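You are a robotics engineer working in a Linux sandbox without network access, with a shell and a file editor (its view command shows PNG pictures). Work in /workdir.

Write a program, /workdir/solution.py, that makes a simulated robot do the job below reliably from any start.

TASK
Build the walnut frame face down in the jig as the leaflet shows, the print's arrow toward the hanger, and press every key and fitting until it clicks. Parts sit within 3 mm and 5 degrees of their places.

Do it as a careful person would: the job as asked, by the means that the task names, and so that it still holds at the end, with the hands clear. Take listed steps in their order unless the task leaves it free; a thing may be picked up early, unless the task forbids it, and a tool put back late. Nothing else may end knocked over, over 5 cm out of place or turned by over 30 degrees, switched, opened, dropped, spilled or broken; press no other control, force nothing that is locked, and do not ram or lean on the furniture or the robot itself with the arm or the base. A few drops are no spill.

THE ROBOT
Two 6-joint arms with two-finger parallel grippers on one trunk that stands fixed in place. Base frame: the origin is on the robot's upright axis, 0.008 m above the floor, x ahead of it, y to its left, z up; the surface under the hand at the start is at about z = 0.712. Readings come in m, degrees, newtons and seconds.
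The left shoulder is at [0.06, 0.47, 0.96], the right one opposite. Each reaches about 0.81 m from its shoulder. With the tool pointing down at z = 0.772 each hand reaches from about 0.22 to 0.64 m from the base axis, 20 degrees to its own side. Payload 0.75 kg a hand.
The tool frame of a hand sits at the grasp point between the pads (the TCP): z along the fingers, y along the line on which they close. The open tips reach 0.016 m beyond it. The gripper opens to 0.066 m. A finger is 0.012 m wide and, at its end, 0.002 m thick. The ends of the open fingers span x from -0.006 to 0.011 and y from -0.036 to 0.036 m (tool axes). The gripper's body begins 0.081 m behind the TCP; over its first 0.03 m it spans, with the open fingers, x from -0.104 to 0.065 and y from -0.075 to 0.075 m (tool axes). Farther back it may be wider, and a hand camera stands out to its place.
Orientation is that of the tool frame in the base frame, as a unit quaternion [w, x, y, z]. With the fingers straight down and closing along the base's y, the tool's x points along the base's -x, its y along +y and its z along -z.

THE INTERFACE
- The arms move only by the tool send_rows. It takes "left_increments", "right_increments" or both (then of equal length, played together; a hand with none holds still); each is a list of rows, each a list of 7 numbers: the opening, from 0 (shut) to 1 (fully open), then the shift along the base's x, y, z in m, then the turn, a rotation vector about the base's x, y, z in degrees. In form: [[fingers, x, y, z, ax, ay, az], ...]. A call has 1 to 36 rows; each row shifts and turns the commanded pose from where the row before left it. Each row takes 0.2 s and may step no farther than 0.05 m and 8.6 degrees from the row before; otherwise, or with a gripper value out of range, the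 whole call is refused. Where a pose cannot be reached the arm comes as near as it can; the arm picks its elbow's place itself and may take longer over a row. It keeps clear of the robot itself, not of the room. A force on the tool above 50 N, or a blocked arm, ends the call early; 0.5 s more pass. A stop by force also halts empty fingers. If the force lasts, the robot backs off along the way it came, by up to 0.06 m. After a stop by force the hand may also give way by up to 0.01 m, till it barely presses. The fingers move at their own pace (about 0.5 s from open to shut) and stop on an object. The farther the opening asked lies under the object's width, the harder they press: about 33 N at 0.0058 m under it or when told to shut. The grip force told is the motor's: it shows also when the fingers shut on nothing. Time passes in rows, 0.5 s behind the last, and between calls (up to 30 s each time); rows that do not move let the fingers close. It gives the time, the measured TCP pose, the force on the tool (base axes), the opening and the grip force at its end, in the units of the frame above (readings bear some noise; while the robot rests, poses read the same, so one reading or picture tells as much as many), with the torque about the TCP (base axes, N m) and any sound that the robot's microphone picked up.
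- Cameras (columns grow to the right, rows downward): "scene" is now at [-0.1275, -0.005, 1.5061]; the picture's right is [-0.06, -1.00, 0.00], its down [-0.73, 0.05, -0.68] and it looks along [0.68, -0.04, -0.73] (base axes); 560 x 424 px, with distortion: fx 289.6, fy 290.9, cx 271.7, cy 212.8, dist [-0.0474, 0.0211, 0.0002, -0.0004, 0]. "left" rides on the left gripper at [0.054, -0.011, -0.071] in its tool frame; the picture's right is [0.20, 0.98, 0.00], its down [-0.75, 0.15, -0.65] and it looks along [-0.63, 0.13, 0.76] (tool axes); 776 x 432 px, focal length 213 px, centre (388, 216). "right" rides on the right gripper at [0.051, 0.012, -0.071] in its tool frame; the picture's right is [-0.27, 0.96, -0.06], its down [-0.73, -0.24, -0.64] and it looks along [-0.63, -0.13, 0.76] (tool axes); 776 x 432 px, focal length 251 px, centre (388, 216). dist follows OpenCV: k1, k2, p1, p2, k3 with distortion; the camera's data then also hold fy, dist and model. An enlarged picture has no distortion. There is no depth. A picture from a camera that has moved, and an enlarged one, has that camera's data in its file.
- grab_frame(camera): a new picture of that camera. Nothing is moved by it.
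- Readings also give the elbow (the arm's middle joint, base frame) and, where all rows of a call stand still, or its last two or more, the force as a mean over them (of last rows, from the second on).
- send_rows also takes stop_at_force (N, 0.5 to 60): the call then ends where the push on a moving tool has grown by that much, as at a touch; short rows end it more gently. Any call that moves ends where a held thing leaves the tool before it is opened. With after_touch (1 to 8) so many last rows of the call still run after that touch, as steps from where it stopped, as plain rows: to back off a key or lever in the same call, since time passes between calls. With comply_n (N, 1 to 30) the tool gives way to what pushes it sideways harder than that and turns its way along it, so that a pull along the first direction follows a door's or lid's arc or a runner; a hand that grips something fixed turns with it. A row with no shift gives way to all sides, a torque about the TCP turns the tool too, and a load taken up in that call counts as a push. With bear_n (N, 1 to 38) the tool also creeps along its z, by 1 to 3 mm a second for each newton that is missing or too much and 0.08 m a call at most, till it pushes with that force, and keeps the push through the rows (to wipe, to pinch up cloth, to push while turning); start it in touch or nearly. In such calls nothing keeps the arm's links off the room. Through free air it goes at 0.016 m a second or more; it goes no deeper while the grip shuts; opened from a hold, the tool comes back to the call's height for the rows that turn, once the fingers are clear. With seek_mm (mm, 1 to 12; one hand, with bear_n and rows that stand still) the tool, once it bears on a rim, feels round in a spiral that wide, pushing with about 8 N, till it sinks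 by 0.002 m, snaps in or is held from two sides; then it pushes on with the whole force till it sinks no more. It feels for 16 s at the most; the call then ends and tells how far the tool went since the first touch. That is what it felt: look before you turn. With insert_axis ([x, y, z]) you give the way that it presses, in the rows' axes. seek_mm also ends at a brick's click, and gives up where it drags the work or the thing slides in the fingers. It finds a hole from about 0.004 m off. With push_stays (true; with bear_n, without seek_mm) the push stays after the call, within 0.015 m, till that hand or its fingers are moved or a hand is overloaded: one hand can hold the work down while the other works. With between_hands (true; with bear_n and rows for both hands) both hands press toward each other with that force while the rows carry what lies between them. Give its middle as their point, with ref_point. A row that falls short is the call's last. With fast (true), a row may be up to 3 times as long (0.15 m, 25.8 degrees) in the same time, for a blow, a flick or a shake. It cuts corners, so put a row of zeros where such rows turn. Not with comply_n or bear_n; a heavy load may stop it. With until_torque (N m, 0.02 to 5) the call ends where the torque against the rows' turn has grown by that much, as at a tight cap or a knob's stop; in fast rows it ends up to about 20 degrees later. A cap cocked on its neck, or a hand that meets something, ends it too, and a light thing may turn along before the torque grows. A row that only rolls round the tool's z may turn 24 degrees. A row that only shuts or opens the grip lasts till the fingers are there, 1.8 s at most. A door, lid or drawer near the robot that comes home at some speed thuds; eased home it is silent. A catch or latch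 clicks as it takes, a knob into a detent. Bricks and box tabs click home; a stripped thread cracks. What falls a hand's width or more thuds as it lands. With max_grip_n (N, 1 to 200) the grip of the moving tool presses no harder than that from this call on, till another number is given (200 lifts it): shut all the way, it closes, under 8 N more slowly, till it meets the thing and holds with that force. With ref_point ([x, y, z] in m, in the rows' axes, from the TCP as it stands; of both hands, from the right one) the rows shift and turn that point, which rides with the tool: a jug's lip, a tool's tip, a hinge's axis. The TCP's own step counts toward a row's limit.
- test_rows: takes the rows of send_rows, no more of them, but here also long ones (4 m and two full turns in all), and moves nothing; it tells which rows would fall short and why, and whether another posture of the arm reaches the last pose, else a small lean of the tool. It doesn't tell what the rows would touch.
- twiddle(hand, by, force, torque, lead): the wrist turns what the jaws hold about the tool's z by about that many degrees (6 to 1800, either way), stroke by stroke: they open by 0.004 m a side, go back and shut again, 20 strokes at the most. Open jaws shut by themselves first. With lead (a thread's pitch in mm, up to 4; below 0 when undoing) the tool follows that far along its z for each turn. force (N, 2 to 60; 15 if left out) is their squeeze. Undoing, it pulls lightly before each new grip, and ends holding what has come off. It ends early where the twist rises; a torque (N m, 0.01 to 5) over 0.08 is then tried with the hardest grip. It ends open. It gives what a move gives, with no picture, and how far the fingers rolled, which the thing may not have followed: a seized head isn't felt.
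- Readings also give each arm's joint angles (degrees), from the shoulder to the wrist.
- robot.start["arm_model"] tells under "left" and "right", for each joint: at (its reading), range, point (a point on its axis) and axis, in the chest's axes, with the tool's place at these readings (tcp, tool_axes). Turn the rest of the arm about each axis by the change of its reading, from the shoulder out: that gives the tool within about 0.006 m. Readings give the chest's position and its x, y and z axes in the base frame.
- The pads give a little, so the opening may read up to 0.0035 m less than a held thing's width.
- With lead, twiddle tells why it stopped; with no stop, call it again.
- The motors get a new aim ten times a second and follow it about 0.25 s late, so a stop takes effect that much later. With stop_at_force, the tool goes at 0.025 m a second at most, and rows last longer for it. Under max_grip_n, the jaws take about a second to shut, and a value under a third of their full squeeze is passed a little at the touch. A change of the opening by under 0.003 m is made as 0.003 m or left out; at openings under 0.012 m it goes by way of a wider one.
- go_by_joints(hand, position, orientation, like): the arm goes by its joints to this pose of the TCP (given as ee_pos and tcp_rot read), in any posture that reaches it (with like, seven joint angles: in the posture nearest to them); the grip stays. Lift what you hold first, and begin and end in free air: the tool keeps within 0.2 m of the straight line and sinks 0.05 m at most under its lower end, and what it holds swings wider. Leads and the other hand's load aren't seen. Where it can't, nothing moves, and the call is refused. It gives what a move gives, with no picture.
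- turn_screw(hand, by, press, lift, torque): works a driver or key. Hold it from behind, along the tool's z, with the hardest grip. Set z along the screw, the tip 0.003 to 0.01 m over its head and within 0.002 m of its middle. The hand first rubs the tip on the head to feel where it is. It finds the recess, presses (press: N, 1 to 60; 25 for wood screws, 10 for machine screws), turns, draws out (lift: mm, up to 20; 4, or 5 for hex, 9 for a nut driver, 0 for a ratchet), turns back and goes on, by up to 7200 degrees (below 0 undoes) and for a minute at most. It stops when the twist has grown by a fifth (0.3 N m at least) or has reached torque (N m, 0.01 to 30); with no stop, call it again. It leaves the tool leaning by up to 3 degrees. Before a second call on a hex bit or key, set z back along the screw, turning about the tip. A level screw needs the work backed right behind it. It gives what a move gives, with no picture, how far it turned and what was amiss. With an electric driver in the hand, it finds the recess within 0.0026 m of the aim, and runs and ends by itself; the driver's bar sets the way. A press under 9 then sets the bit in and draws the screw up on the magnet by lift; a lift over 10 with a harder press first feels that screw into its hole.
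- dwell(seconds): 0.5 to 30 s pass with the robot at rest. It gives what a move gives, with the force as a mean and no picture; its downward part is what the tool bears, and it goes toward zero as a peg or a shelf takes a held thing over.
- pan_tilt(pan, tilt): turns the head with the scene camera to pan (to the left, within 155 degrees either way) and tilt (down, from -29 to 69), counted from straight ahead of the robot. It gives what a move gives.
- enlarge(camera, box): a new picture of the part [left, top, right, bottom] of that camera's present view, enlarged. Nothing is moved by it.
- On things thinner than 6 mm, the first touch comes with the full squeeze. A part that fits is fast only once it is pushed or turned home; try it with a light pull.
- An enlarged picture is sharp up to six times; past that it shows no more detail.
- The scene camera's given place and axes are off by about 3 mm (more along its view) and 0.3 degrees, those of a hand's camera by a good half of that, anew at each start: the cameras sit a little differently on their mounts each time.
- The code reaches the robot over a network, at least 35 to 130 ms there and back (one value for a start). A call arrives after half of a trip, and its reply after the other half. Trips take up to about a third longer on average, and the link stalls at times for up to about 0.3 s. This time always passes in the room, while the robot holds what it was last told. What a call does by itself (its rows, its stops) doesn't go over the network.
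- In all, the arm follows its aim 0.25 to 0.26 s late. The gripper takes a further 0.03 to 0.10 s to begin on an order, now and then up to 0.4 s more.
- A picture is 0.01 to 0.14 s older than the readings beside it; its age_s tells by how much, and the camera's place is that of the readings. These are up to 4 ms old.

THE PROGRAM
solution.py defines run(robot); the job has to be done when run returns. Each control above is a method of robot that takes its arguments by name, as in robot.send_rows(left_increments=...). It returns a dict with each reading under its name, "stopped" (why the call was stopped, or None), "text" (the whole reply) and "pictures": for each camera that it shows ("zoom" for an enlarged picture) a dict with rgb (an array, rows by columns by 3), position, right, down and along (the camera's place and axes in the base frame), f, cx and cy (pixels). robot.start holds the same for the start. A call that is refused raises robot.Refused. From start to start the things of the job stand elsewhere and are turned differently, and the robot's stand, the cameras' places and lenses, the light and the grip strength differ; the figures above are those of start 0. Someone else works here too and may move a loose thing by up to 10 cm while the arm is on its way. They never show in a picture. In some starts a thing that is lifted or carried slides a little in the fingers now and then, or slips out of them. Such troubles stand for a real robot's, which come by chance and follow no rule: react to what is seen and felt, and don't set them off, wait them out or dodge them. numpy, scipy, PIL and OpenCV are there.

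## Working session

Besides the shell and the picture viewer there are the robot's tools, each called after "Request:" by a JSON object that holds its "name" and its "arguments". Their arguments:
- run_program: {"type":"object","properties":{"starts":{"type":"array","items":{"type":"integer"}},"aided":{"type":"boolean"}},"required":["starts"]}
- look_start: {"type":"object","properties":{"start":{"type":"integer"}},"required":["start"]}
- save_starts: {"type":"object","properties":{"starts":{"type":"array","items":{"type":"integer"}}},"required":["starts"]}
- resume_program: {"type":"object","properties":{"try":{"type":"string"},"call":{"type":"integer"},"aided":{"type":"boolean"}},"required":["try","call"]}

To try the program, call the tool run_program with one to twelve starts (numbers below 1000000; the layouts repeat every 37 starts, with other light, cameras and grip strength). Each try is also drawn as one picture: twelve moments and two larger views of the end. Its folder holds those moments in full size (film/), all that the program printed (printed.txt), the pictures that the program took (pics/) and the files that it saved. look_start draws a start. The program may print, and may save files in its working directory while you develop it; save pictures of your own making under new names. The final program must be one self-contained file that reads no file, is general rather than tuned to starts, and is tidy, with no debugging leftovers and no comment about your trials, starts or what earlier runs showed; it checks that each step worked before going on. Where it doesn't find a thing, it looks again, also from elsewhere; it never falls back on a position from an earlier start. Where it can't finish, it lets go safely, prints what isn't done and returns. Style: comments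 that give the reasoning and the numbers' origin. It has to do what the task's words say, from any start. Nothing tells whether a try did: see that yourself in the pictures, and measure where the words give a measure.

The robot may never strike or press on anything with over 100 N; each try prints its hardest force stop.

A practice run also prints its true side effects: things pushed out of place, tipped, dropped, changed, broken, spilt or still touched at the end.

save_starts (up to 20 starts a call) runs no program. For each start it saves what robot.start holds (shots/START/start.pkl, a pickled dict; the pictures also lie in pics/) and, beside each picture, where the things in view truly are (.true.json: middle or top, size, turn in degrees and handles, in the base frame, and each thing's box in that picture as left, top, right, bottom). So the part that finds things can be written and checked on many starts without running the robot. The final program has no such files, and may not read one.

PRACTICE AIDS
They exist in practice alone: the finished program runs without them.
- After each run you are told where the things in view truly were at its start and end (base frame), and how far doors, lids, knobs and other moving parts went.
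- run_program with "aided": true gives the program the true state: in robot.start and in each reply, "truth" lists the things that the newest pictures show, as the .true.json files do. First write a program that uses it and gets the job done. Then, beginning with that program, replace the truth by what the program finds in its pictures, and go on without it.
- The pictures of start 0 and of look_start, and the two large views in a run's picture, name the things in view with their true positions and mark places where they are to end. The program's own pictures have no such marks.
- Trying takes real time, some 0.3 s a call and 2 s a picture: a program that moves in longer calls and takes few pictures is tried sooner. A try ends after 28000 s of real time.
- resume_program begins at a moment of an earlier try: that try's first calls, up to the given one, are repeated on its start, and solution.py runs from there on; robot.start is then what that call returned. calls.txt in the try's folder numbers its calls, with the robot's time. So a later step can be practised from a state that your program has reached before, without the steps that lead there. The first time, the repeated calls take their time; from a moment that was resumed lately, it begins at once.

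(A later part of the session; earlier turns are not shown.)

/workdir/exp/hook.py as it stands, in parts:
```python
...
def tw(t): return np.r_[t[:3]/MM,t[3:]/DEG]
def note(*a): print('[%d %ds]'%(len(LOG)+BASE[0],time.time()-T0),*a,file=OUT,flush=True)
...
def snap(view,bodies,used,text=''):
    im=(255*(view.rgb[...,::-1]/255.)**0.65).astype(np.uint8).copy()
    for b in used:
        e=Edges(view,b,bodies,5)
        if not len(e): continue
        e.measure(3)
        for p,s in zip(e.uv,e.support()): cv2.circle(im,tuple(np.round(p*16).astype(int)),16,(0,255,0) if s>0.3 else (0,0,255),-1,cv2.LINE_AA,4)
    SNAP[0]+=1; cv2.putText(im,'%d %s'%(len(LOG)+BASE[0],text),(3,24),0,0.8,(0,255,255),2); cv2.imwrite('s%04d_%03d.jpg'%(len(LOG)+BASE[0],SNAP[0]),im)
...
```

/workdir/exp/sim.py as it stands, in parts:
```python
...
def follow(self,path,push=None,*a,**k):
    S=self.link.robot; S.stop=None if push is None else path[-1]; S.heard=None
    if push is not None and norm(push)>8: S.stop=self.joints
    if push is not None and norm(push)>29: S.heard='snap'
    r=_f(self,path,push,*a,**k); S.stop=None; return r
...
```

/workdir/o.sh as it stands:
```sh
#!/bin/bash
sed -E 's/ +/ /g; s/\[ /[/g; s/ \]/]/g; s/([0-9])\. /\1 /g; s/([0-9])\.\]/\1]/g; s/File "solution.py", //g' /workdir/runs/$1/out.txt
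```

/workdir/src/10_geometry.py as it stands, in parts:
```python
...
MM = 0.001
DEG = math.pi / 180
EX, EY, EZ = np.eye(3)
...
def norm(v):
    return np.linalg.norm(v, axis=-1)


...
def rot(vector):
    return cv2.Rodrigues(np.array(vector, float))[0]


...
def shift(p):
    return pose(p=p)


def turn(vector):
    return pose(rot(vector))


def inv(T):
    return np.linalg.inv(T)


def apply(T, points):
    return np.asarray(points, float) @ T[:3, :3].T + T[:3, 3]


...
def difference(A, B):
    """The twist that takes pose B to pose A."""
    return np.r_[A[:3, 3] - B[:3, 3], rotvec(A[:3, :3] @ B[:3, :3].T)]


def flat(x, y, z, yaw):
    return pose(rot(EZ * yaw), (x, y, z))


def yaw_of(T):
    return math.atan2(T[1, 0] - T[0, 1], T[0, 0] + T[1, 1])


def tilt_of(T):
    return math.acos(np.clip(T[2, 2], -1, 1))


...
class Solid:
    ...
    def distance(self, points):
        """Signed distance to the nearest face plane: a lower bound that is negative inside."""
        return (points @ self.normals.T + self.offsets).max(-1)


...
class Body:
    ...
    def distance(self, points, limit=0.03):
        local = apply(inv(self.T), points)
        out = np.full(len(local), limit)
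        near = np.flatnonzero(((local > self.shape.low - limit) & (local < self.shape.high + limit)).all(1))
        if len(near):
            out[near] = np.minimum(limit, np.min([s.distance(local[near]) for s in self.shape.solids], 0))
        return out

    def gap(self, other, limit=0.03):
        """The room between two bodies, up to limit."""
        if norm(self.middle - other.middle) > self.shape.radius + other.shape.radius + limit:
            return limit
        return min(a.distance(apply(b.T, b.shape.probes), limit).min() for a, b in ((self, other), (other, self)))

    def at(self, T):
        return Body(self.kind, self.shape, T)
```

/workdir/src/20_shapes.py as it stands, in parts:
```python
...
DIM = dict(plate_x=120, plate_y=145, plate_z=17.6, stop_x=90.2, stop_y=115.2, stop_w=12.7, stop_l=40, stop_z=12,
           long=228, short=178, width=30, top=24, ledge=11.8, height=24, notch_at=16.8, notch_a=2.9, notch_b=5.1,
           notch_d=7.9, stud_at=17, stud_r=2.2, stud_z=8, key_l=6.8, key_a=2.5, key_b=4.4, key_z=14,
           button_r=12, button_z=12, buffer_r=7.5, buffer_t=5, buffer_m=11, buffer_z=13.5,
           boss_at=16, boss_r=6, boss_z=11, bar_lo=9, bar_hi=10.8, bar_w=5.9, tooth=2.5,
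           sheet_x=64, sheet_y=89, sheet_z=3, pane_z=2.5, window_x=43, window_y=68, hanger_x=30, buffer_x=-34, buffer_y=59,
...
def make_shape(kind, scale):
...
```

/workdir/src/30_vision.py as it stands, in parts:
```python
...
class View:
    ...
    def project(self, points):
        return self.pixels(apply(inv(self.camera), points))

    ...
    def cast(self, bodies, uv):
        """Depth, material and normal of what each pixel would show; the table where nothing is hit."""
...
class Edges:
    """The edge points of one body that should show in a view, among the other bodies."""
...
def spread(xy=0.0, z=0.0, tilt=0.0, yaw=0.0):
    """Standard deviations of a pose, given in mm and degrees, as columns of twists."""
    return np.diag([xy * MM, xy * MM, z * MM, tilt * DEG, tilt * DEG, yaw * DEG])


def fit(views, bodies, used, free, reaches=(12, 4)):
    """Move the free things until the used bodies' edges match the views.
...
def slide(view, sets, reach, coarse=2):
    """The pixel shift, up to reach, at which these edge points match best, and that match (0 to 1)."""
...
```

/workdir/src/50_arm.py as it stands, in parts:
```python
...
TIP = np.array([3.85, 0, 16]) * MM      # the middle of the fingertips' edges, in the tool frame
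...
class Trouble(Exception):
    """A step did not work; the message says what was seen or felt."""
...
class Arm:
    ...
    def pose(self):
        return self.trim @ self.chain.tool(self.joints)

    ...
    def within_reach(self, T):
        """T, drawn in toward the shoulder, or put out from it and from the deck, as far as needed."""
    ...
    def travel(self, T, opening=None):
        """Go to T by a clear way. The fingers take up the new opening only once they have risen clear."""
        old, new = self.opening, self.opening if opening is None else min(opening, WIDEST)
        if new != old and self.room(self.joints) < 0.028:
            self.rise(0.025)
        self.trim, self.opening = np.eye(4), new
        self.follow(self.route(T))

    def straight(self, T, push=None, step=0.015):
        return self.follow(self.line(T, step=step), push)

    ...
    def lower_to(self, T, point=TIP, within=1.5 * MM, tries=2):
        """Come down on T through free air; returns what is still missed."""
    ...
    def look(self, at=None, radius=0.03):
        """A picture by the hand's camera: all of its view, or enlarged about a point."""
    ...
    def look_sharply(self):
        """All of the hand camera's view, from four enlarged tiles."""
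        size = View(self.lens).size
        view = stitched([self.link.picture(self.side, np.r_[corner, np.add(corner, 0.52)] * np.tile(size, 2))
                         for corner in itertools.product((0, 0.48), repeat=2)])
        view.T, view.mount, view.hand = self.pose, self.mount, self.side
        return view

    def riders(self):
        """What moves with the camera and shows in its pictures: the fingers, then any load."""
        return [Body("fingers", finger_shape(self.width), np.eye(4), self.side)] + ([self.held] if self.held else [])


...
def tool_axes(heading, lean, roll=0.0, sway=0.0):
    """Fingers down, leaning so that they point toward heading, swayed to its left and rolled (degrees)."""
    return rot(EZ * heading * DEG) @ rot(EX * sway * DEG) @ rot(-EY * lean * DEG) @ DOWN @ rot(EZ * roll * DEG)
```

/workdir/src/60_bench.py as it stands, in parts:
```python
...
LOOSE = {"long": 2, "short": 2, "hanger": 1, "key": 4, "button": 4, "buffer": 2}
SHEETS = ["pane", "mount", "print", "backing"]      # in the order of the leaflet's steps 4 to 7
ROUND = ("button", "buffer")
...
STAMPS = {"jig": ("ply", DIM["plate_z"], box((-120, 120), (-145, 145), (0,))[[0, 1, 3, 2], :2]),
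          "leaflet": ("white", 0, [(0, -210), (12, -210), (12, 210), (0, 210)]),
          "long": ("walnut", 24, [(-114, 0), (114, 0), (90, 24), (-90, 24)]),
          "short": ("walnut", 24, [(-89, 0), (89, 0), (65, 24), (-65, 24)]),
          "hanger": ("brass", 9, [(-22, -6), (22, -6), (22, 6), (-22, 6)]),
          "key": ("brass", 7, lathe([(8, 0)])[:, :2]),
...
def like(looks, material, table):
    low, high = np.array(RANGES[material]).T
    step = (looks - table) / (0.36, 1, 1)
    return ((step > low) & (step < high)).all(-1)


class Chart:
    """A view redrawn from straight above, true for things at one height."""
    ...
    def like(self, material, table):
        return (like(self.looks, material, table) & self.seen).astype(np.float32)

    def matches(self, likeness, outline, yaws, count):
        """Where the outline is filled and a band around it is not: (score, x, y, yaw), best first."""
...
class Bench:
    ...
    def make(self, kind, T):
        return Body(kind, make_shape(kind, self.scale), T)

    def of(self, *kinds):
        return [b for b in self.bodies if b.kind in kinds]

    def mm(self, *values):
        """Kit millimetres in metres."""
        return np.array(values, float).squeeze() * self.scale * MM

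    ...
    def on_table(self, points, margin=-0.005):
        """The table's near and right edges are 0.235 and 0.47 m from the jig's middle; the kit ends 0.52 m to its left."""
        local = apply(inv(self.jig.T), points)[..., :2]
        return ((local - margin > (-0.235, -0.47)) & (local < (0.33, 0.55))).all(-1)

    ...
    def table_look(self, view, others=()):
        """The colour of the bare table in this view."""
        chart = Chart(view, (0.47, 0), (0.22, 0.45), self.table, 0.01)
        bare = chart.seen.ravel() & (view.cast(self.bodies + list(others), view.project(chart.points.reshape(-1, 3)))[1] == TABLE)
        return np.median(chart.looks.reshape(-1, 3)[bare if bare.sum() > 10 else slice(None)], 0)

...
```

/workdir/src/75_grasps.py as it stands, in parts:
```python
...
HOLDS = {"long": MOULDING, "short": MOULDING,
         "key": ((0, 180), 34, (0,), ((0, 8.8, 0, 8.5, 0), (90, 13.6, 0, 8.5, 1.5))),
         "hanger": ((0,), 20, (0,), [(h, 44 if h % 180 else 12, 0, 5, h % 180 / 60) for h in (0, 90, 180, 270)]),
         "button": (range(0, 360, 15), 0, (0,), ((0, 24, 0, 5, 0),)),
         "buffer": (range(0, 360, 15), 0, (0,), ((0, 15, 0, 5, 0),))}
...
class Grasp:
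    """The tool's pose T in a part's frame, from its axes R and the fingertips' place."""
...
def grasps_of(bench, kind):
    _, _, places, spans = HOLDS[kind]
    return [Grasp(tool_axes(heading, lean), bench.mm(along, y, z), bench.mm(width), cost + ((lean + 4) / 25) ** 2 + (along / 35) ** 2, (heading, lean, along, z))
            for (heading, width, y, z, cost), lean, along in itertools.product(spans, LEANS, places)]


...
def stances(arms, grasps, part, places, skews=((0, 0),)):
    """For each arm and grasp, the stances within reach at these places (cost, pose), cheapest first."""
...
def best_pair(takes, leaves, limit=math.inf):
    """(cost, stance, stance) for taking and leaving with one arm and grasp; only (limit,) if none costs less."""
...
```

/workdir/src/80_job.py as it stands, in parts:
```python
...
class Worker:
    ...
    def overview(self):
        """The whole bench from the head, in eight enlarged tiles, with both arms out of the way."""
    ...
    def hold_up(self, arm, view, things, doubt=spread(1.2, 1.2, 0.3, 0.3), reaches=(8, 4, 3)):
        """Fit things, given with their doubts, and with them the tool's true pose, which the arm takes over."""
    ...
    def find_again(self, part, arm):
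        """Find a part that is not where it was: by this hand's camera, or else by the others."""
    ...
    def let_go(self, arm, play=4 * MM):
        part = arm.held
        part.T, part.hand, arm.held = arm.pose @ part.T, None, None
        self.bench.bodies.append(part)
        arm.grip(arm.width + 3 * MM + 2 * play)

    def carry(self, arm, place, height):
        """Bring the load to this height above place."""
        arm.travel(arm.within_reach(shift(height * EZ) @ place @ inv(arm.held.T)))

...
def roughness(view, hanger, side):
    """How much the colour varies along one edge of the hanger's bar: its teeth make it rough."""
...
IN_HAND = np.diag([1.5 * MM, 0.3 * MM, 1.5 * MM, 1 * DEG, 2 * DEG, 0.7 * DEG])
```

View /workdir/v/m.png

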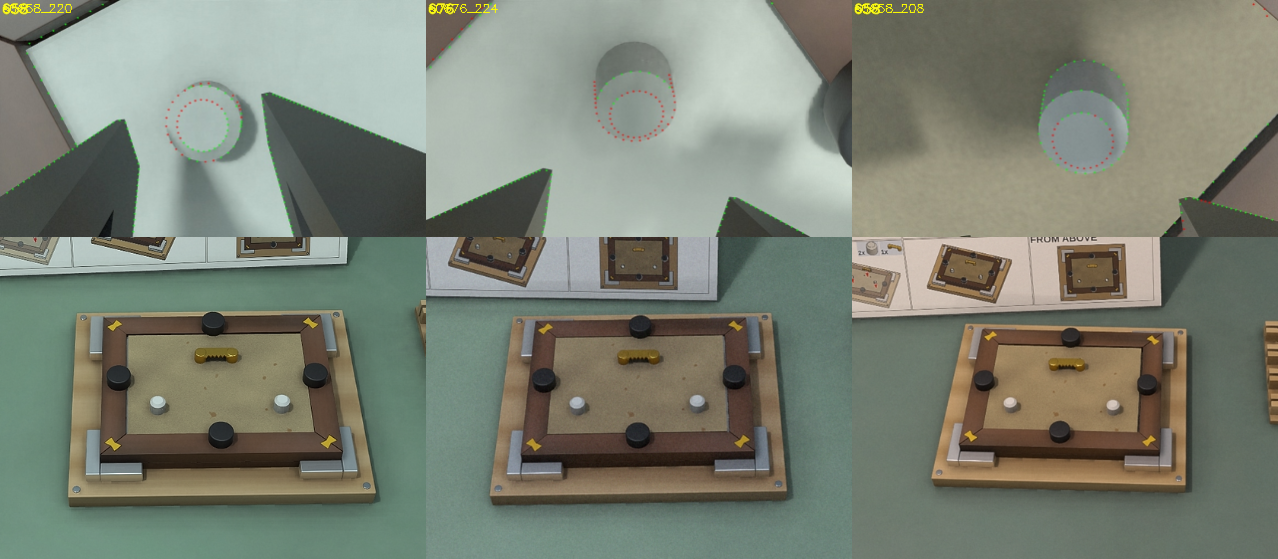

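```bash
cd /workdir && cp -r src /tmp/src_030 && ./rep <<'EOF'
@@@ 60
ENOUGH = {"buffer": 0.45}       # the share of edges that must show; a buffer's shaded side is as dull as the table
===
ENOUGH = {"buffer": 0.45}       # the share of edges that must show; a buffer's shaded side is as dull as the table
# The other faces that a part can fall on, as turns in degrees.
FACES = {"key": ((90, 0, 0), (0, 90, 0)), "button": ((90, 0, 0),), "buffer": ((90, 0, 0), (180, 0, 0)),
         "hanger": ((90, 0, 0), (-90, 0, 0), (180, 0, 0)), "long": (), "short": ()}
UPRIGHT = (0, 0, 0)


def resting(shape, face):
    """The pose in which a shape lies on this face, with its middle over the origin."""
    T = turn(np.radians(face))
    return shift(-np.r_[apply(T, shape.centre)[:2], apply(T, shape.corners)[:, 2].min()]) @ T
@@@ 60
    def seek(self, view, kind, count, others=()):
...
        found = []
===
    def floor(self, x, y):
        """The height of what a thing that fell at this place would lie on."""
        column = np.c_[np.tile((x, y), (100, 1)), self.table + np.arange(100) * 0.5 * MM]
        solid = np.min([b.distance(column) for b in self.bodies], 0) < 0.25 * MM
        return column[solid, 2].max(initial=self.table)

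    def seek(self, view, kind, count, others=(), fallen=False):
        """Add up to count parts of a kind that show in the view and are not known yet; returns them.
        One that has fallen may lie on any face, and on top of other things."""
        material, height, outline = STAMPS[kind]
        middle, half = (view.T[:2, 3], (0.35, 0.35)) if view.hand else (apply(self.jig.T, (0.05, 0.04, 0))[:2], (0.36, 0.56))
        stamp_yaws = {"long": range(0, 360, 4), "short": range(0, 360, 4), "hanger": range(0, 180, 10)}.get(kind, (0,))
        hiding, table, scored = [b for b in self.bodies if b.kind != "pane"] + list(others), self.table_look(view, others), []
        for level in self.table + self.mm(0, 10, 20, 30, 40)[:5 if fallen else 1]:
            chart = Chart(view, middle, half, level + self.mm(height))
            likeness = chart.like(material, table) * self.on_table(chart.points)
            for _, x, y, yaw in chart.matches(likeness, self.mm(*outline), np.radians(stamp_yaws), 60):
                shape = make_shape(kind, self.scale)
                spot = apply(flat(x, y, level, yaw), shape.centre)
                floors = {self.floor(*(spot + rot(EZ * (yaw + k * math.pi / 2)) @ EX * 5 * MM)[:2]) for k in range(4)} if fallen else [level]
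                for floor, face in itertools.product(floors, (UPRIGHT, *FACES[kind] * fallen)):
                    if abs(floor - level) > 6 * MM or view.cast(hiding, view.project([spot]))[0][0] < apply(inv(view.camera), spot)[2] + 8 * (not fallen):
                        continue
                    if not any(s > 0.85 + 0.1 * fallen and b.distance([spot])[0] < 3 * MM for s, b in scored):
                        body = self.make(kind, flat(*spot[:2], floor, yaw) @ resting(shape, face))
                        yaws = (0, 180) if stamp_yaws[1:] else range(0, 180, 15) if kind == "key" else range(0, 360, 15 if face[0] == 90 else 360)
                        free = spread(4, 1 + shape.radius / 0.02, 5, 8) if fallen else spread(4, 0.3, 0, 8)
                        scored.append((self.settle(view, body, 7 * MM, others, yaws, free, fallen), body))
        found = []
@@@ 60
    def settle(self, view, body, reach, others=(), yaws=(0,), free=spread(4, 0.3, 0, 8)):
===
    def settle(self, view, body, reach, others, yaws, free, crowded=True):
@@@ 60
[Edges(view, body, bodies if others else [body])]
===
[Edges(view, body, bodies if crowded or others else [body])]
@@@ 75
    def __init__(self, R, tip, width, cost, label):
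        self.T, self.width, self.cost, self.label = pose(R, tip - R @ TIP), width, cost, label
===
    def __init__(self, R, tip, width, cost, label=""):
        self.T, self.width, self.cost, self.label = pose(R, tip - R @ TIP), width, cost, label
@@@ 75
def sheet_grasps(bench, edge):
===
def turning_grasps(bench, part):
    """About the part's middle and from all sides: two of them that lean opposite ways turn it over."""
    return [Grasp(R, part.shape.centre + depth * MM * R[:, 2], bench.mm(width), 2 - depth, (heading, lean, depth))
            for (heading, width, *_), lean, depth in itertools.product(HOLDS[part.kind][3], range(-180, 180, 15), (1, -1.5))
            for R in [tool_axes(heading, lean)]]


def sheet_grasps(bench, edge):
@@@ 75
        cost += grasp.cost + 2 * bool(twist) + (twist / 14) ** 2 + 3 * bool(sway) + (sway / 10) ** 2
        possible = stretch < 0.598 and grasp.width * abs(sway) * DEG < 6 * MM      # else one finger would pass over the part
===
        cost += grasp.cost + 2 * bool(twist) + (twist / 14) ** 2 + 3 * bool(sway) + (self.T[2, 1] / (10 * DEG)) ** 2
        # The fingers must point downward, and neither may pass over the part.
        possible = stretch < 0.598 and grasp.width * abs(sway) * DEG < 6 * MM and (self.T[2, 2] < -0.5 or part.kind in SHEETS)
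@@@ 75
def free_spots(bench, part):
...
    return places
===
def free_spots(bench, part, faces=(UPRIGHT,)):
    """Places (cost, pose) at which the part can rest for a while: on the empty jig, or on the table before it."""
    spots = [(x, y, -DIM["plate_z"]) for x in (-160, -190) for y in (0, 50, -50, 100, -100)]
    spots += [(x, y, -DIM["plate_z"]) for x in (-120, -60, -170) for y in (210, -210, 280, -280, 350, -350)]
    if part.kind in ("long", "short"):
        spots = [(x, y, 0) for x in (-20, 0) for y in (0, 25, -25)] + spots
    yaws = (45, 135, 0, 90) if part.kind == "key" else range(0, 360, 360 if part.kind in ROUND else 30)
    turns = [turn(EZ * yaw * DEG) @ resting(part.shape, face) for face in faces for yaw in (yaws if face == UPRIGHT else range(45, 360, 90))]
    places = []
    for spot, T in itertools.product(spots, turns):
        T = bench.jig.T @ shift(bench.mm(*spot)) @ T
        there, lifted = part.at(T), part.at(shift(8 * MM * EZ) @ T)
        clear = lifted.gap(bench.jig) > 7 * MM and all(there.gap(b) > 0.012 for b in bench.bodies if b not in (part, bench.jig))
        if clear and bench.on_table(apply(T, part.shape.corners), 0.012).all():
            places.append((0.2 * len(places) / len(turns), T))      # they come in the order of preference
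    return places
@@@ 75
    grasps = grasps_of(bench, part.kind)
...
    for cost, spot in free_spots(bench, part):
===
    tipped, usual = tilt_of(part.T) > 45 * DEG, grasps_of(bench, part.kind)
    grasps = usual + turning_grasps(bench, part) * tipped
    skews = list(itertools.product({0, twist / 2, -twist / 2, twist, -twist}, (0, 10, -10, 20, -20)))
    takes = stances(arms, grasps, part, [(0, part.T)] + [(0, part.T @ flipped(part.shape))] * (tipped and part.kind == "key"), skews)
    leaves = stances(arms, usual, part, places)
    least = [best_pair(s, s)[0] / 2 for s in (takes, leaves)]
    best, stops = (*best_pair(takes, leaves), True), []
    for cost, spot in free_spots(bench, part, (UPRIGHT, *FACES[part.kind] * tipped)):
@@@ 75
    both = [(a, leaves[key]) for key, a in takes.items() if a and leaves[key]]
===
    both = [(a, leaves[key]) for key, a in takes.items() if a and leaves.get(key)]
@@@ 75
def next_leg(arms, part, places):
===
def flipped(shape):
    """The turn that stands a shape on its head; a key is the same either way up."""
    return shift(shape.centre) @ turn(EX * math.pi) @ shift(-shape.centre)


def as_held(arm, places):
    """The best stance, or None, in which the arm can bring its load to one of these places without a new grasp."""
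    tool = inv(arm.held.T)
    options = stances([arm], [Grasp(tool[:3, :3], apply(tool, TIP), arm.width, 0)], arm.held, places)
    return (*best_pair(options, options), None)[1]


def next_leg(arms, part, places):
EOF
python3 - <<'EOF'
import re
s=open('/workdir/src/80_job.py').read()
print(s.count('settle('))
EOF
grep -n "settle(" src/*.py exp/f3[69].py | cut -c1-170
```

```text
1
src/60_bench.py:123:    def settle(self, view, body, reach, others, yaws, free, crowded=True):
src/60_bench.py:178:                        scored.append((self.settle(view, body, 7 * MM, others, yaws, free, fallen), body))
src/80_job.py:54:        match = self.bench.settle(view, part, 8 * MM, arm.riders(), (0, 20, -20) if part.kind == "key" else (0,), spread(4, 0, 0, 8))
```

```bash
cd /workdir && ./rep <<'EOF'
@@@ 60
    def floor(self, x, y):
...
        found = []
===
    def floor(self, x, y):
        """The height that a fallen thing would lie at here: the highest top within 4 mm."""
        column = np.c_[np.tile((x, y), (110, 1)), self.table + np.arange(110) * 0.5 * MM]
        solid = np.min([b.distance(column) for b in self.bodies], 0) < 4.25 * MM
        return (column[solid, 2] - 4 * MM).max(initial=self.table)

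    def stamped(self, view, kind, level, others):
        """Where the kind's colour fills its outline, if it lies at this level: poses under its middle."""
        material, height, outline = STAMPS[kind]
        middle, half = (view.T[:2, 3], (0.35, 0.35)) if view.hand else (apply(self.jig.T, (0.05, 0.04, 0))[:2], (0.36, 0.56))
        chart, centre = Chart(view, middle, half, level + self.mm(height)), make_shape(kind, self.scale).centre
        likeness = chart.like(material, self.table_look(view, others)) * self.on_table(chart.points)
        yaws = {"long": range(0, 360, 4), "short": range(0, 360, 4), "hanger": range(0, 180, 10)}.get(kind, (0,))
        for _, x, y, yaw in chart.matches(likeness, self.mm(*outline), np.radians(yaws), 60):
            point = apply(flat(x, y, level, yaw), centre)
            known = view.cast([b for b in self.bodies if b.kind != "pane"] + list(others), view.project([point]))[0][0]
            if known > apply(inv(view.camera), point)[2]:
                yield flat(*point[:2], level, yaw)

    def seek(self, view, kind, count, others=(), fallen=False):
        """Add up to count parts of a kind that show in the view and are not known yet; returns them.
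        One that has fallen may lie on any face, and on top of other things."""
        spots, faces, free, scored = self.stamped(view, kind, self.table, others), [UPRIGHT], spread(4, 0.3, 0, 8), []
        shape = make_shape(kind, self.scale)
        if fallen:
            spots = [T for level in np.arange(5) * 0.01 for T in self.stamped(view, kind, self.table + level, others)]
            spots = [shift(rise * EZ) @ T for T in spots for rise in [self.floor(*T[:2, 3]) - T[2, 3]] if abs(rise) < 6 * MM]
            faces, free = [UPRIGHT, *FACES[kind]], spread(4, 0.04 * shape.radius / MM, 4, 8)
        for T, face in itertools.product(spots, faces):
            if not any(score > 0.9 and b.distance([T[:3, 3]])[0] < 3 * MM for score, b in scored):
                step = 180 if kind in ("long", "short", "hanger") else 360 if kind in ROUND and face[0] != 90 else 15
                body = self.make(kind, T @ resting(shape, face))
                scored.append((self.settle(view, body, 7 * MM, others, range(0, 180 if kind == "key" else 360, step), free, fallen), body))
        found = []
@@@ 80
        self.eye = view.T
        # Parts that
===
        self.eye = view.T
        self.review()
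        # Parts that
@@@ 80
    # ----- finding and taking a part

===
    def review(self):
        """Look over the bench anew, and follow the loose parts that someone has moved."""
        bench, view = self.bench, self.overview()
        view.T = self.eye
        for kind in LOOSE:
            bodies, known = bench.bodies, [b for b in bench.of(kind) if b not in self.mounted]
            bench.bodies = [b for b in bodies if b not in known]
            seen = bench.seek(view, kind, len(known)) if known else []
            bench.bodies = bodies
            while seen:
                old, new = min(itertools.product(known, seen), key=lambda pair: norm(pair[0].middle - pair[1].middle))
                if 0.01 < norm(old.middle - new.middle) < 0.12:
                    note("MOVED", kind, old.middle / MM, new.middle / MM)
                    old.T = new.T
                known.remove(old)
                seen.remove(new)

    # ----- finding and taking a part

@@@ 80
        if part.kind == "hanger" and roughness(view, part, 1) > roughness(view, part, -1):
===
        if part.kind == "hanger" and part.T[2, 2] > 0.9 and roughness(view, part, 1) > roughness(view, part, -1):
@@@ 80
        found = self.bench.seek(arm.look(), part.kind, 1, arm.riders()) or self.search(part.kind)
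===
        view = arm.look_sharply()
        self.hold_up(arm, view, {})
        found = self.bench.seek(view, part.kind, 1, arm.riders(), fallen=True) or self.search(part.kind, fallen=True)
        snap(view, self.bench.bodies + arm.riders(), found); note("AGAIN", [(f.middle / MM, tilt_of(f.T) / DEG) for f in found])
@@@ 80
    def search(self, kind):
===
    def search(self, kind, fallen=False):
@@@ 80
        found = bench.seek(view, kind, 1)
===
        found = bench.seek(view, kind, 1, (), fallen)
@@@ 80
            found = bench.seek(view, kind, 1, others=arm.riders())
===
            found = bench.seek(view, kind, 1, arm.riders(), fallen)
@@@ 80
        arm.travel(arm.within_reach(shift(EZ * (part.shape.high[2] + 0.015)) @ how.T), how.span + 0.012 + 2.5 * how.play)
...
        miss = arm.lower_to(goal, tries=3)
===
        over = apply(part.T, part.shape.corners)[:, 2].max() - apply(how.T, TIP)[2]
        arm.travel(arm.within_reach(shift(EZ * (over + 0.022)) @ how.T), how.span + 0.012 + 2.5 * how.play)
        if not self.spot(arm, part):
            self.find_again(part, arm)
            return False
        if part.kind in ROUND and abs(part.T[2, 2]) > 0.9:
            part.T[:3, :3] = how.place[:3, :3]
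        if abs(difference(part.T, how.place)[5]) > 15 * DEG:
            return False
        arm.opening = how.span + 2 * how.play
        goal = part.T @ relative
        arm.straight(shift(EZ * (over + 8 * MM)) @ goal)
        miss = arm.lower_to(goal, tries=3)
@@@ 80
    def set_down(self, arm, place):
...
        part.T = flat(*part.T[:2, 3], place[2, 3], yaw_of(part.T))
===
    def check_hold(self, arm, view, place):
        """Find how the load sits, where it may have slid or turned between the pads by more than a fit can follow.
        Returns whether it is seen there, and can still be brought to place."""
        part, bodies, tries = arm.held, self.bench.bodies + arm.riders(), []
        planned, pixels = part.T, view.f / norm(TIP - arm.mount[:3, 3])

        def fitted(T):
            part.T = T
            share, count = [fit([view], bodies, [part], [([part], IN_HAND)], (max(8, pixels * 2 * MM), 4, 3))[part] for _ in range(2)][1]
            return share * count / (count + 3), part.T

        best = fitted(planned)
        for x, z, tilt in itertools.product((-8, -4, 0, 4, 8), range(-12, 10, 3), range(-30, 31, 10)) if best[0] < 0.75 else ():
            part.T = shift(TIP + np.array([x, 0, z]) * MM) @ turn(EY * tilt * DEG) @ shift(-TIP) @ planned
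            tries.append((slide(view, [Edges(view, part, bodies, 6)], pixels * MM, max(1, round(pixels * 0.7 * MM)))[1], part.T))
        for _, T in sorted(tries, key=lambda t: -t[0])[:8]:
            match, T = fitted(T)
            best = max(best, (match - 0.08, T), key=lambda b: b[0])
        match, part.T = best
        off = difference(part.T @ inv(planned) @ shift(TIP), shift(TIP))
        note("  hold", round(match, 2), len(tries), tw(off))
        return match > 0.4 and bool((norm(off[:3]) < 2.5 * MM and norm(off[3:]) < 5 * DEG) or as_held(arm, [(0, place)]))

    def set_down(self, arm, place):
        part = arm.held
        self.carry(arm, place, 0.015)
        self.check_hold(arm, arm.look(), place)
        arm.straight(place @ inv(part.T), -2 * EZ, 0.008)
        if arm.miss(place @ inv(part.T), TIP)[2] < -9 * MM:
            raise Trouble(f"something lies where the {part.kind} was to be set down")
        self.let_go(arm)
        part.T = shift((part.T - place)[:3, 3] * (1, 1, 0)) @ place
@@@ 80
            for sheet, sheet.T in zip(standing, poses):
                pass
===
            for sheet, T in zip(standing, poses):
                sheet.T = T
@@@ 80
        self.hold_up(arm, arm.look(), {part: IN_HAND, **{m: spread(0.7, 0, 0, 0.3) for m in self.frame.values()}})
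        arm.lower_to(
===
        view = arm.look()
        if not self.check_hold(arm, view, place):
            raise Trouble("a moulding has shifted in the fingers")
        self.hold_up(arm, view, {part: IN_HAND, **{m: spread(0.7, 0, 0, 0.3) for m in self.frame.values()}})
        arm.lower_to(
@@@ 80
    def close_look(self, arm, part, seat):
...
        return inv(seat.T) @ (arm.pose @ part.T if part.hand else part.T)
===
    def close_views(self, arm, part, seat):
        return [arm.look(), arm.look(apply(seat.T, EZ * (seat.depth + 5 * MM)), part.shape.radius + 0.015)]

    def close_look(self, arm, part, seat):
        """Measure a part against its seat; returns the part's pose in the seat's frame. One that was let go has to be in it."""
        things = {body: spread(0.7, 0.2 * (body.kind == "backing"), 0, 0.3) for body in seat.bodies}
        match = self.hold_up(arm, self.close_views(arm, part, seat), {part: IN_HAND if part.hand else spread(1, 3, 3, 2), **things})[part][0]
        there = inv(seat.T) @ (arm.pose @ part.T if part.hand else part.T)
        if not part.hand and (match < (0.66 if part.kind == "key" else 0.45) or norm(there[:2, 3]) > 3 * MM):
            self.astray = part, arm
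            self.mounted.remove(part)
            raise Trouble(f"the {part.kind} did not stay in its seat")
        return there
@@@ 80
        clicks = self.link.clicks
        self.close_look(arm, part, seat)
        arm.lower_to(shift(6
===
        if not self.check_hold(arm, arm.look(apply(arm.pose, TIP), part.shape.radius + 0.02), place):
            raise Trouble(f"the {part.kind} has shifted in the fingers")
        clicks = self.link.clicks
        self.close_look(arm, part, seat)
        arm.lower_to(shift(6
@@@ 80
        there = self.close_look(arm, part, seat)
        note("  DROPPED"
...
        self.mounted.append(part)
===
        seat.part, seat.clicked = part, self.link.clicks > clicks
        self.mounted.append(part)
        there = self.close_look(arm, part, seat)
        note("  DROPPED", tw(difference(there, flat(0, 0, 0, yaw_of(started)))), self.link.clicks)
EOF
grep -n "close_views" src/80_job.py
```

```text
307:    def close_views(self, arm, part, seat):
313:        match = self.hold_up(arm, self.close_views(arm, part, seat), {part: IN_HAND if part.hand else spread(1, 3, 3, 2), **things})[part][0]
```

```bash
cd /workdir && for r in 030_start1 030_start4 030_start5 030_start13 030_start19 026_start2 026_start4 026_start7; do ./o.sh $r | grep -E " feel " | sed -E "s/.*feel (-?[0-9]+) -?[0-9]+ \[[^ ]+ [^ ]+ ([^ ]+).*\] \[[^ ]+ [^ ]+ ([^ ]+)\]/\1:\2(\3)/" | tr '\n' ' ' | sed "s/^/$r /"; echo; done; for r in 030_start1 030_start4 030_start5 030_start13 030_start19; do ./o.sh $r | grep -E " watch " | sed -E "s/.*float64\(([0-9.]{3,4})[0-9]*\), ([0-9]+)\) /\1\/\2/; s/(\.[0-9])[0-9]([] ])/\1\2/g" | tr '\n' ' ' | sed "s/^/$r /"; echo; done
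```

```text
030_start1 42:-1.69(5.4) -46:-0.77(15.2) 42:-1.22(2.4) -46:-0.83(7.9) 42:-1.95(8.3) -46:-0.49(10.4) -10:2.63(13.5) 42:-1.32(7.8) -46:-0.39(6.2) 
030_start4 42:-1.62(5.4) -46:-0.42(6.7) 42:-0.52(5.1) -46:-0.25(9.1) 42:-1.14(5.9) -46:-0.14(7.7) 42:-1.49(6.7) -46:-0.25(5.2) 
030_start5 42:-2.51(6.3) -46:-9.86(19.8) -10:-1.03(5.6) 42:-1.69(7.4) -46:-0.78(7.9) 42:-0.44(5.6) -46:-0.57(13.9) 42:-1.17(6.1) -46:-0.77(7.4) 42:-1.33(5.6) -46:-0.57(10.2) 
030_start13 42:-10.72(22.7) -46:-11.02(16.5) -10:-0.14(7.2) 42:-0.23(10) -46:-0.17(12.6) 42:1.02(7.6) -46:0.02(13.7) 42:-0.25(6.6) -46:0.21(9) 42:-0.28(8.7) -46:-0.11(8.2) 
030_start19 42:-1.15(9.3) -46:-0.58(7.7) 42:1.67(5.3) -46:-0.29(6.4) 42:-0.99(7.2) -46:-0.37(5.7) 

026_start4 42:-0.67(8.5) -42:-1.49(9.4) 42:-0.55(6.1) -42:-0.61(16.4) 42:-0.54(7.3) -42:-1.09(8.7) 42:-0.21(13.7) -42:-0.91(12.3) 
026_start7 42:-0.78(5) -42:-1.1(7.6) 42:-0.15(4.7) -42:-0.89(10.6) 42:-0.68(7.7) -42:-0.47(15.1) 42:-0.99(9) -42:-0.53(12.5) 
030_start1 0.99/112[0.1 0.2 -2.7 -0.1 0.1 -0.0] 0.99/115[-0.1 -0.1 1.3 0.2 0.6 -0.1] 0.77/233[3.9 0.5 1.4 -0.0 4.4 -0.1] 0.79/239[0.0 -0.7 0.9 0.9 0.3 0.2] 0.99/236[2.4 -0.5 0.4 0.5 -0.0 -0.5] 0.83/146[-0.0 -0.7 -0.3 0.6 -0.3 -0.4] 0.84/158[2.4 3.4 1.7 -3.8 1.6 1.5] 
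030_start4 1.0/114[-1.0 0.1 0.8 -0 -0.2 0.0] 1.0/120[0.2 -0.6 1.6 0.8 0.1 0.0] 0.77/232[-1.3 0.1 0.0 0.1 -0.3 0.0] 0.81/237[0.2 -0.7 0.9 0.9 0.2 0.0] 0.99/238[1.7 -0.7 0.7 0.8 -0.0 -0.5] 0.86/137[3.3 0.3 -1.5 -0.4 0.2 0.1] 0.97/156[2.0 2.9 3.2 -3.3 1.6 1.7] 0.81/304[-1.2 -0.4 1.0 -0.0 -0.2 -0.8] 0.97/171[0.6 0.2 -0.1 -0.4 0.2 -0.2] 0.96/170[-0.1 0.3 0.2 -0.5 -0.1 0.0] 
030_start5 0.99/115[3.3 -0 4.0 0.1 2.5 -0.1] 0.99/123[0.2 -0.8 1.3 1.0 0.1 -0.1] 0.73/238[1.2 0.0 -0.9 0.2 -0.0 -0.0] 0.85/248[-0.1 -1.2 1.5 1.2 -0.0 0.3] 0.99/236[1.4 -0.7 -0.1 0.9 0.2 -0.0] 0.88/143[0.4 -0.7 -1.0 0.5 0.0 0.0] 0.78/152[-0.1 1.5 1.7 -2.0 -0.0 0.3] 0.85/296[0.1 -0.3 -0.3 0.3 -0.1 -0.1] 0.97/167[0.5 -0.3 -0.7 0.0 0.1 0.3] 0.93/171[-0.0 0.3 1 -0.6 0.0 0.1] 
030_start13 0.98/122[-1.6 0.2 -0.0 -0.1 0.2 -0.0] 0.95/124[0.4 -1.3 0.2 1.5 -0.0 0.0] 0.73/242[-2.4 -0.1 -1.2 0.2 0.3 0.0] 0.75/238[-0.0 -0.9 -0.8 1.1 -0.1 -0.1] 0.96/237[2.1 -0.6 -0.5 0.6 -0.1 -0.0] 0.85/136[0.7 -0.7 -1.3 0.8 0.1 -0.1] 0.69/156[0.3 1.4 0.7 -2.0 -0.0 0.1] 0.86/292[-0.1 0.0 2 0.1 -0.1 0.2] 0.89/178[0.6 -0.2 -2.2 0.0 0.2 -0.1] 0.89/182[0.4 0.2 0.3 -0.4 0.3 0.2] 
030_start19 1.0/86[-0.6 0.2 0.6 0.0 -0.5 0.0] 1.0/112[-0.0 -0.4 3.0 0.5 0.0 0.0] 0.69/197[-0.7 0.1 -1.7 0.2 -0.6 -0.0] 0.86/233[-0.2 -1.1 3.1 1.2 0.0 0.2] 0.99/236[4 -1.5 -3.4 1.2 0.3 -0.1] 0.93/82[1.9 -2.5 -9.4 1.8 0.6 0.3] 0.64/107[0.3 1.3 2.2 -2.0 -1.0 0.2] 
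```

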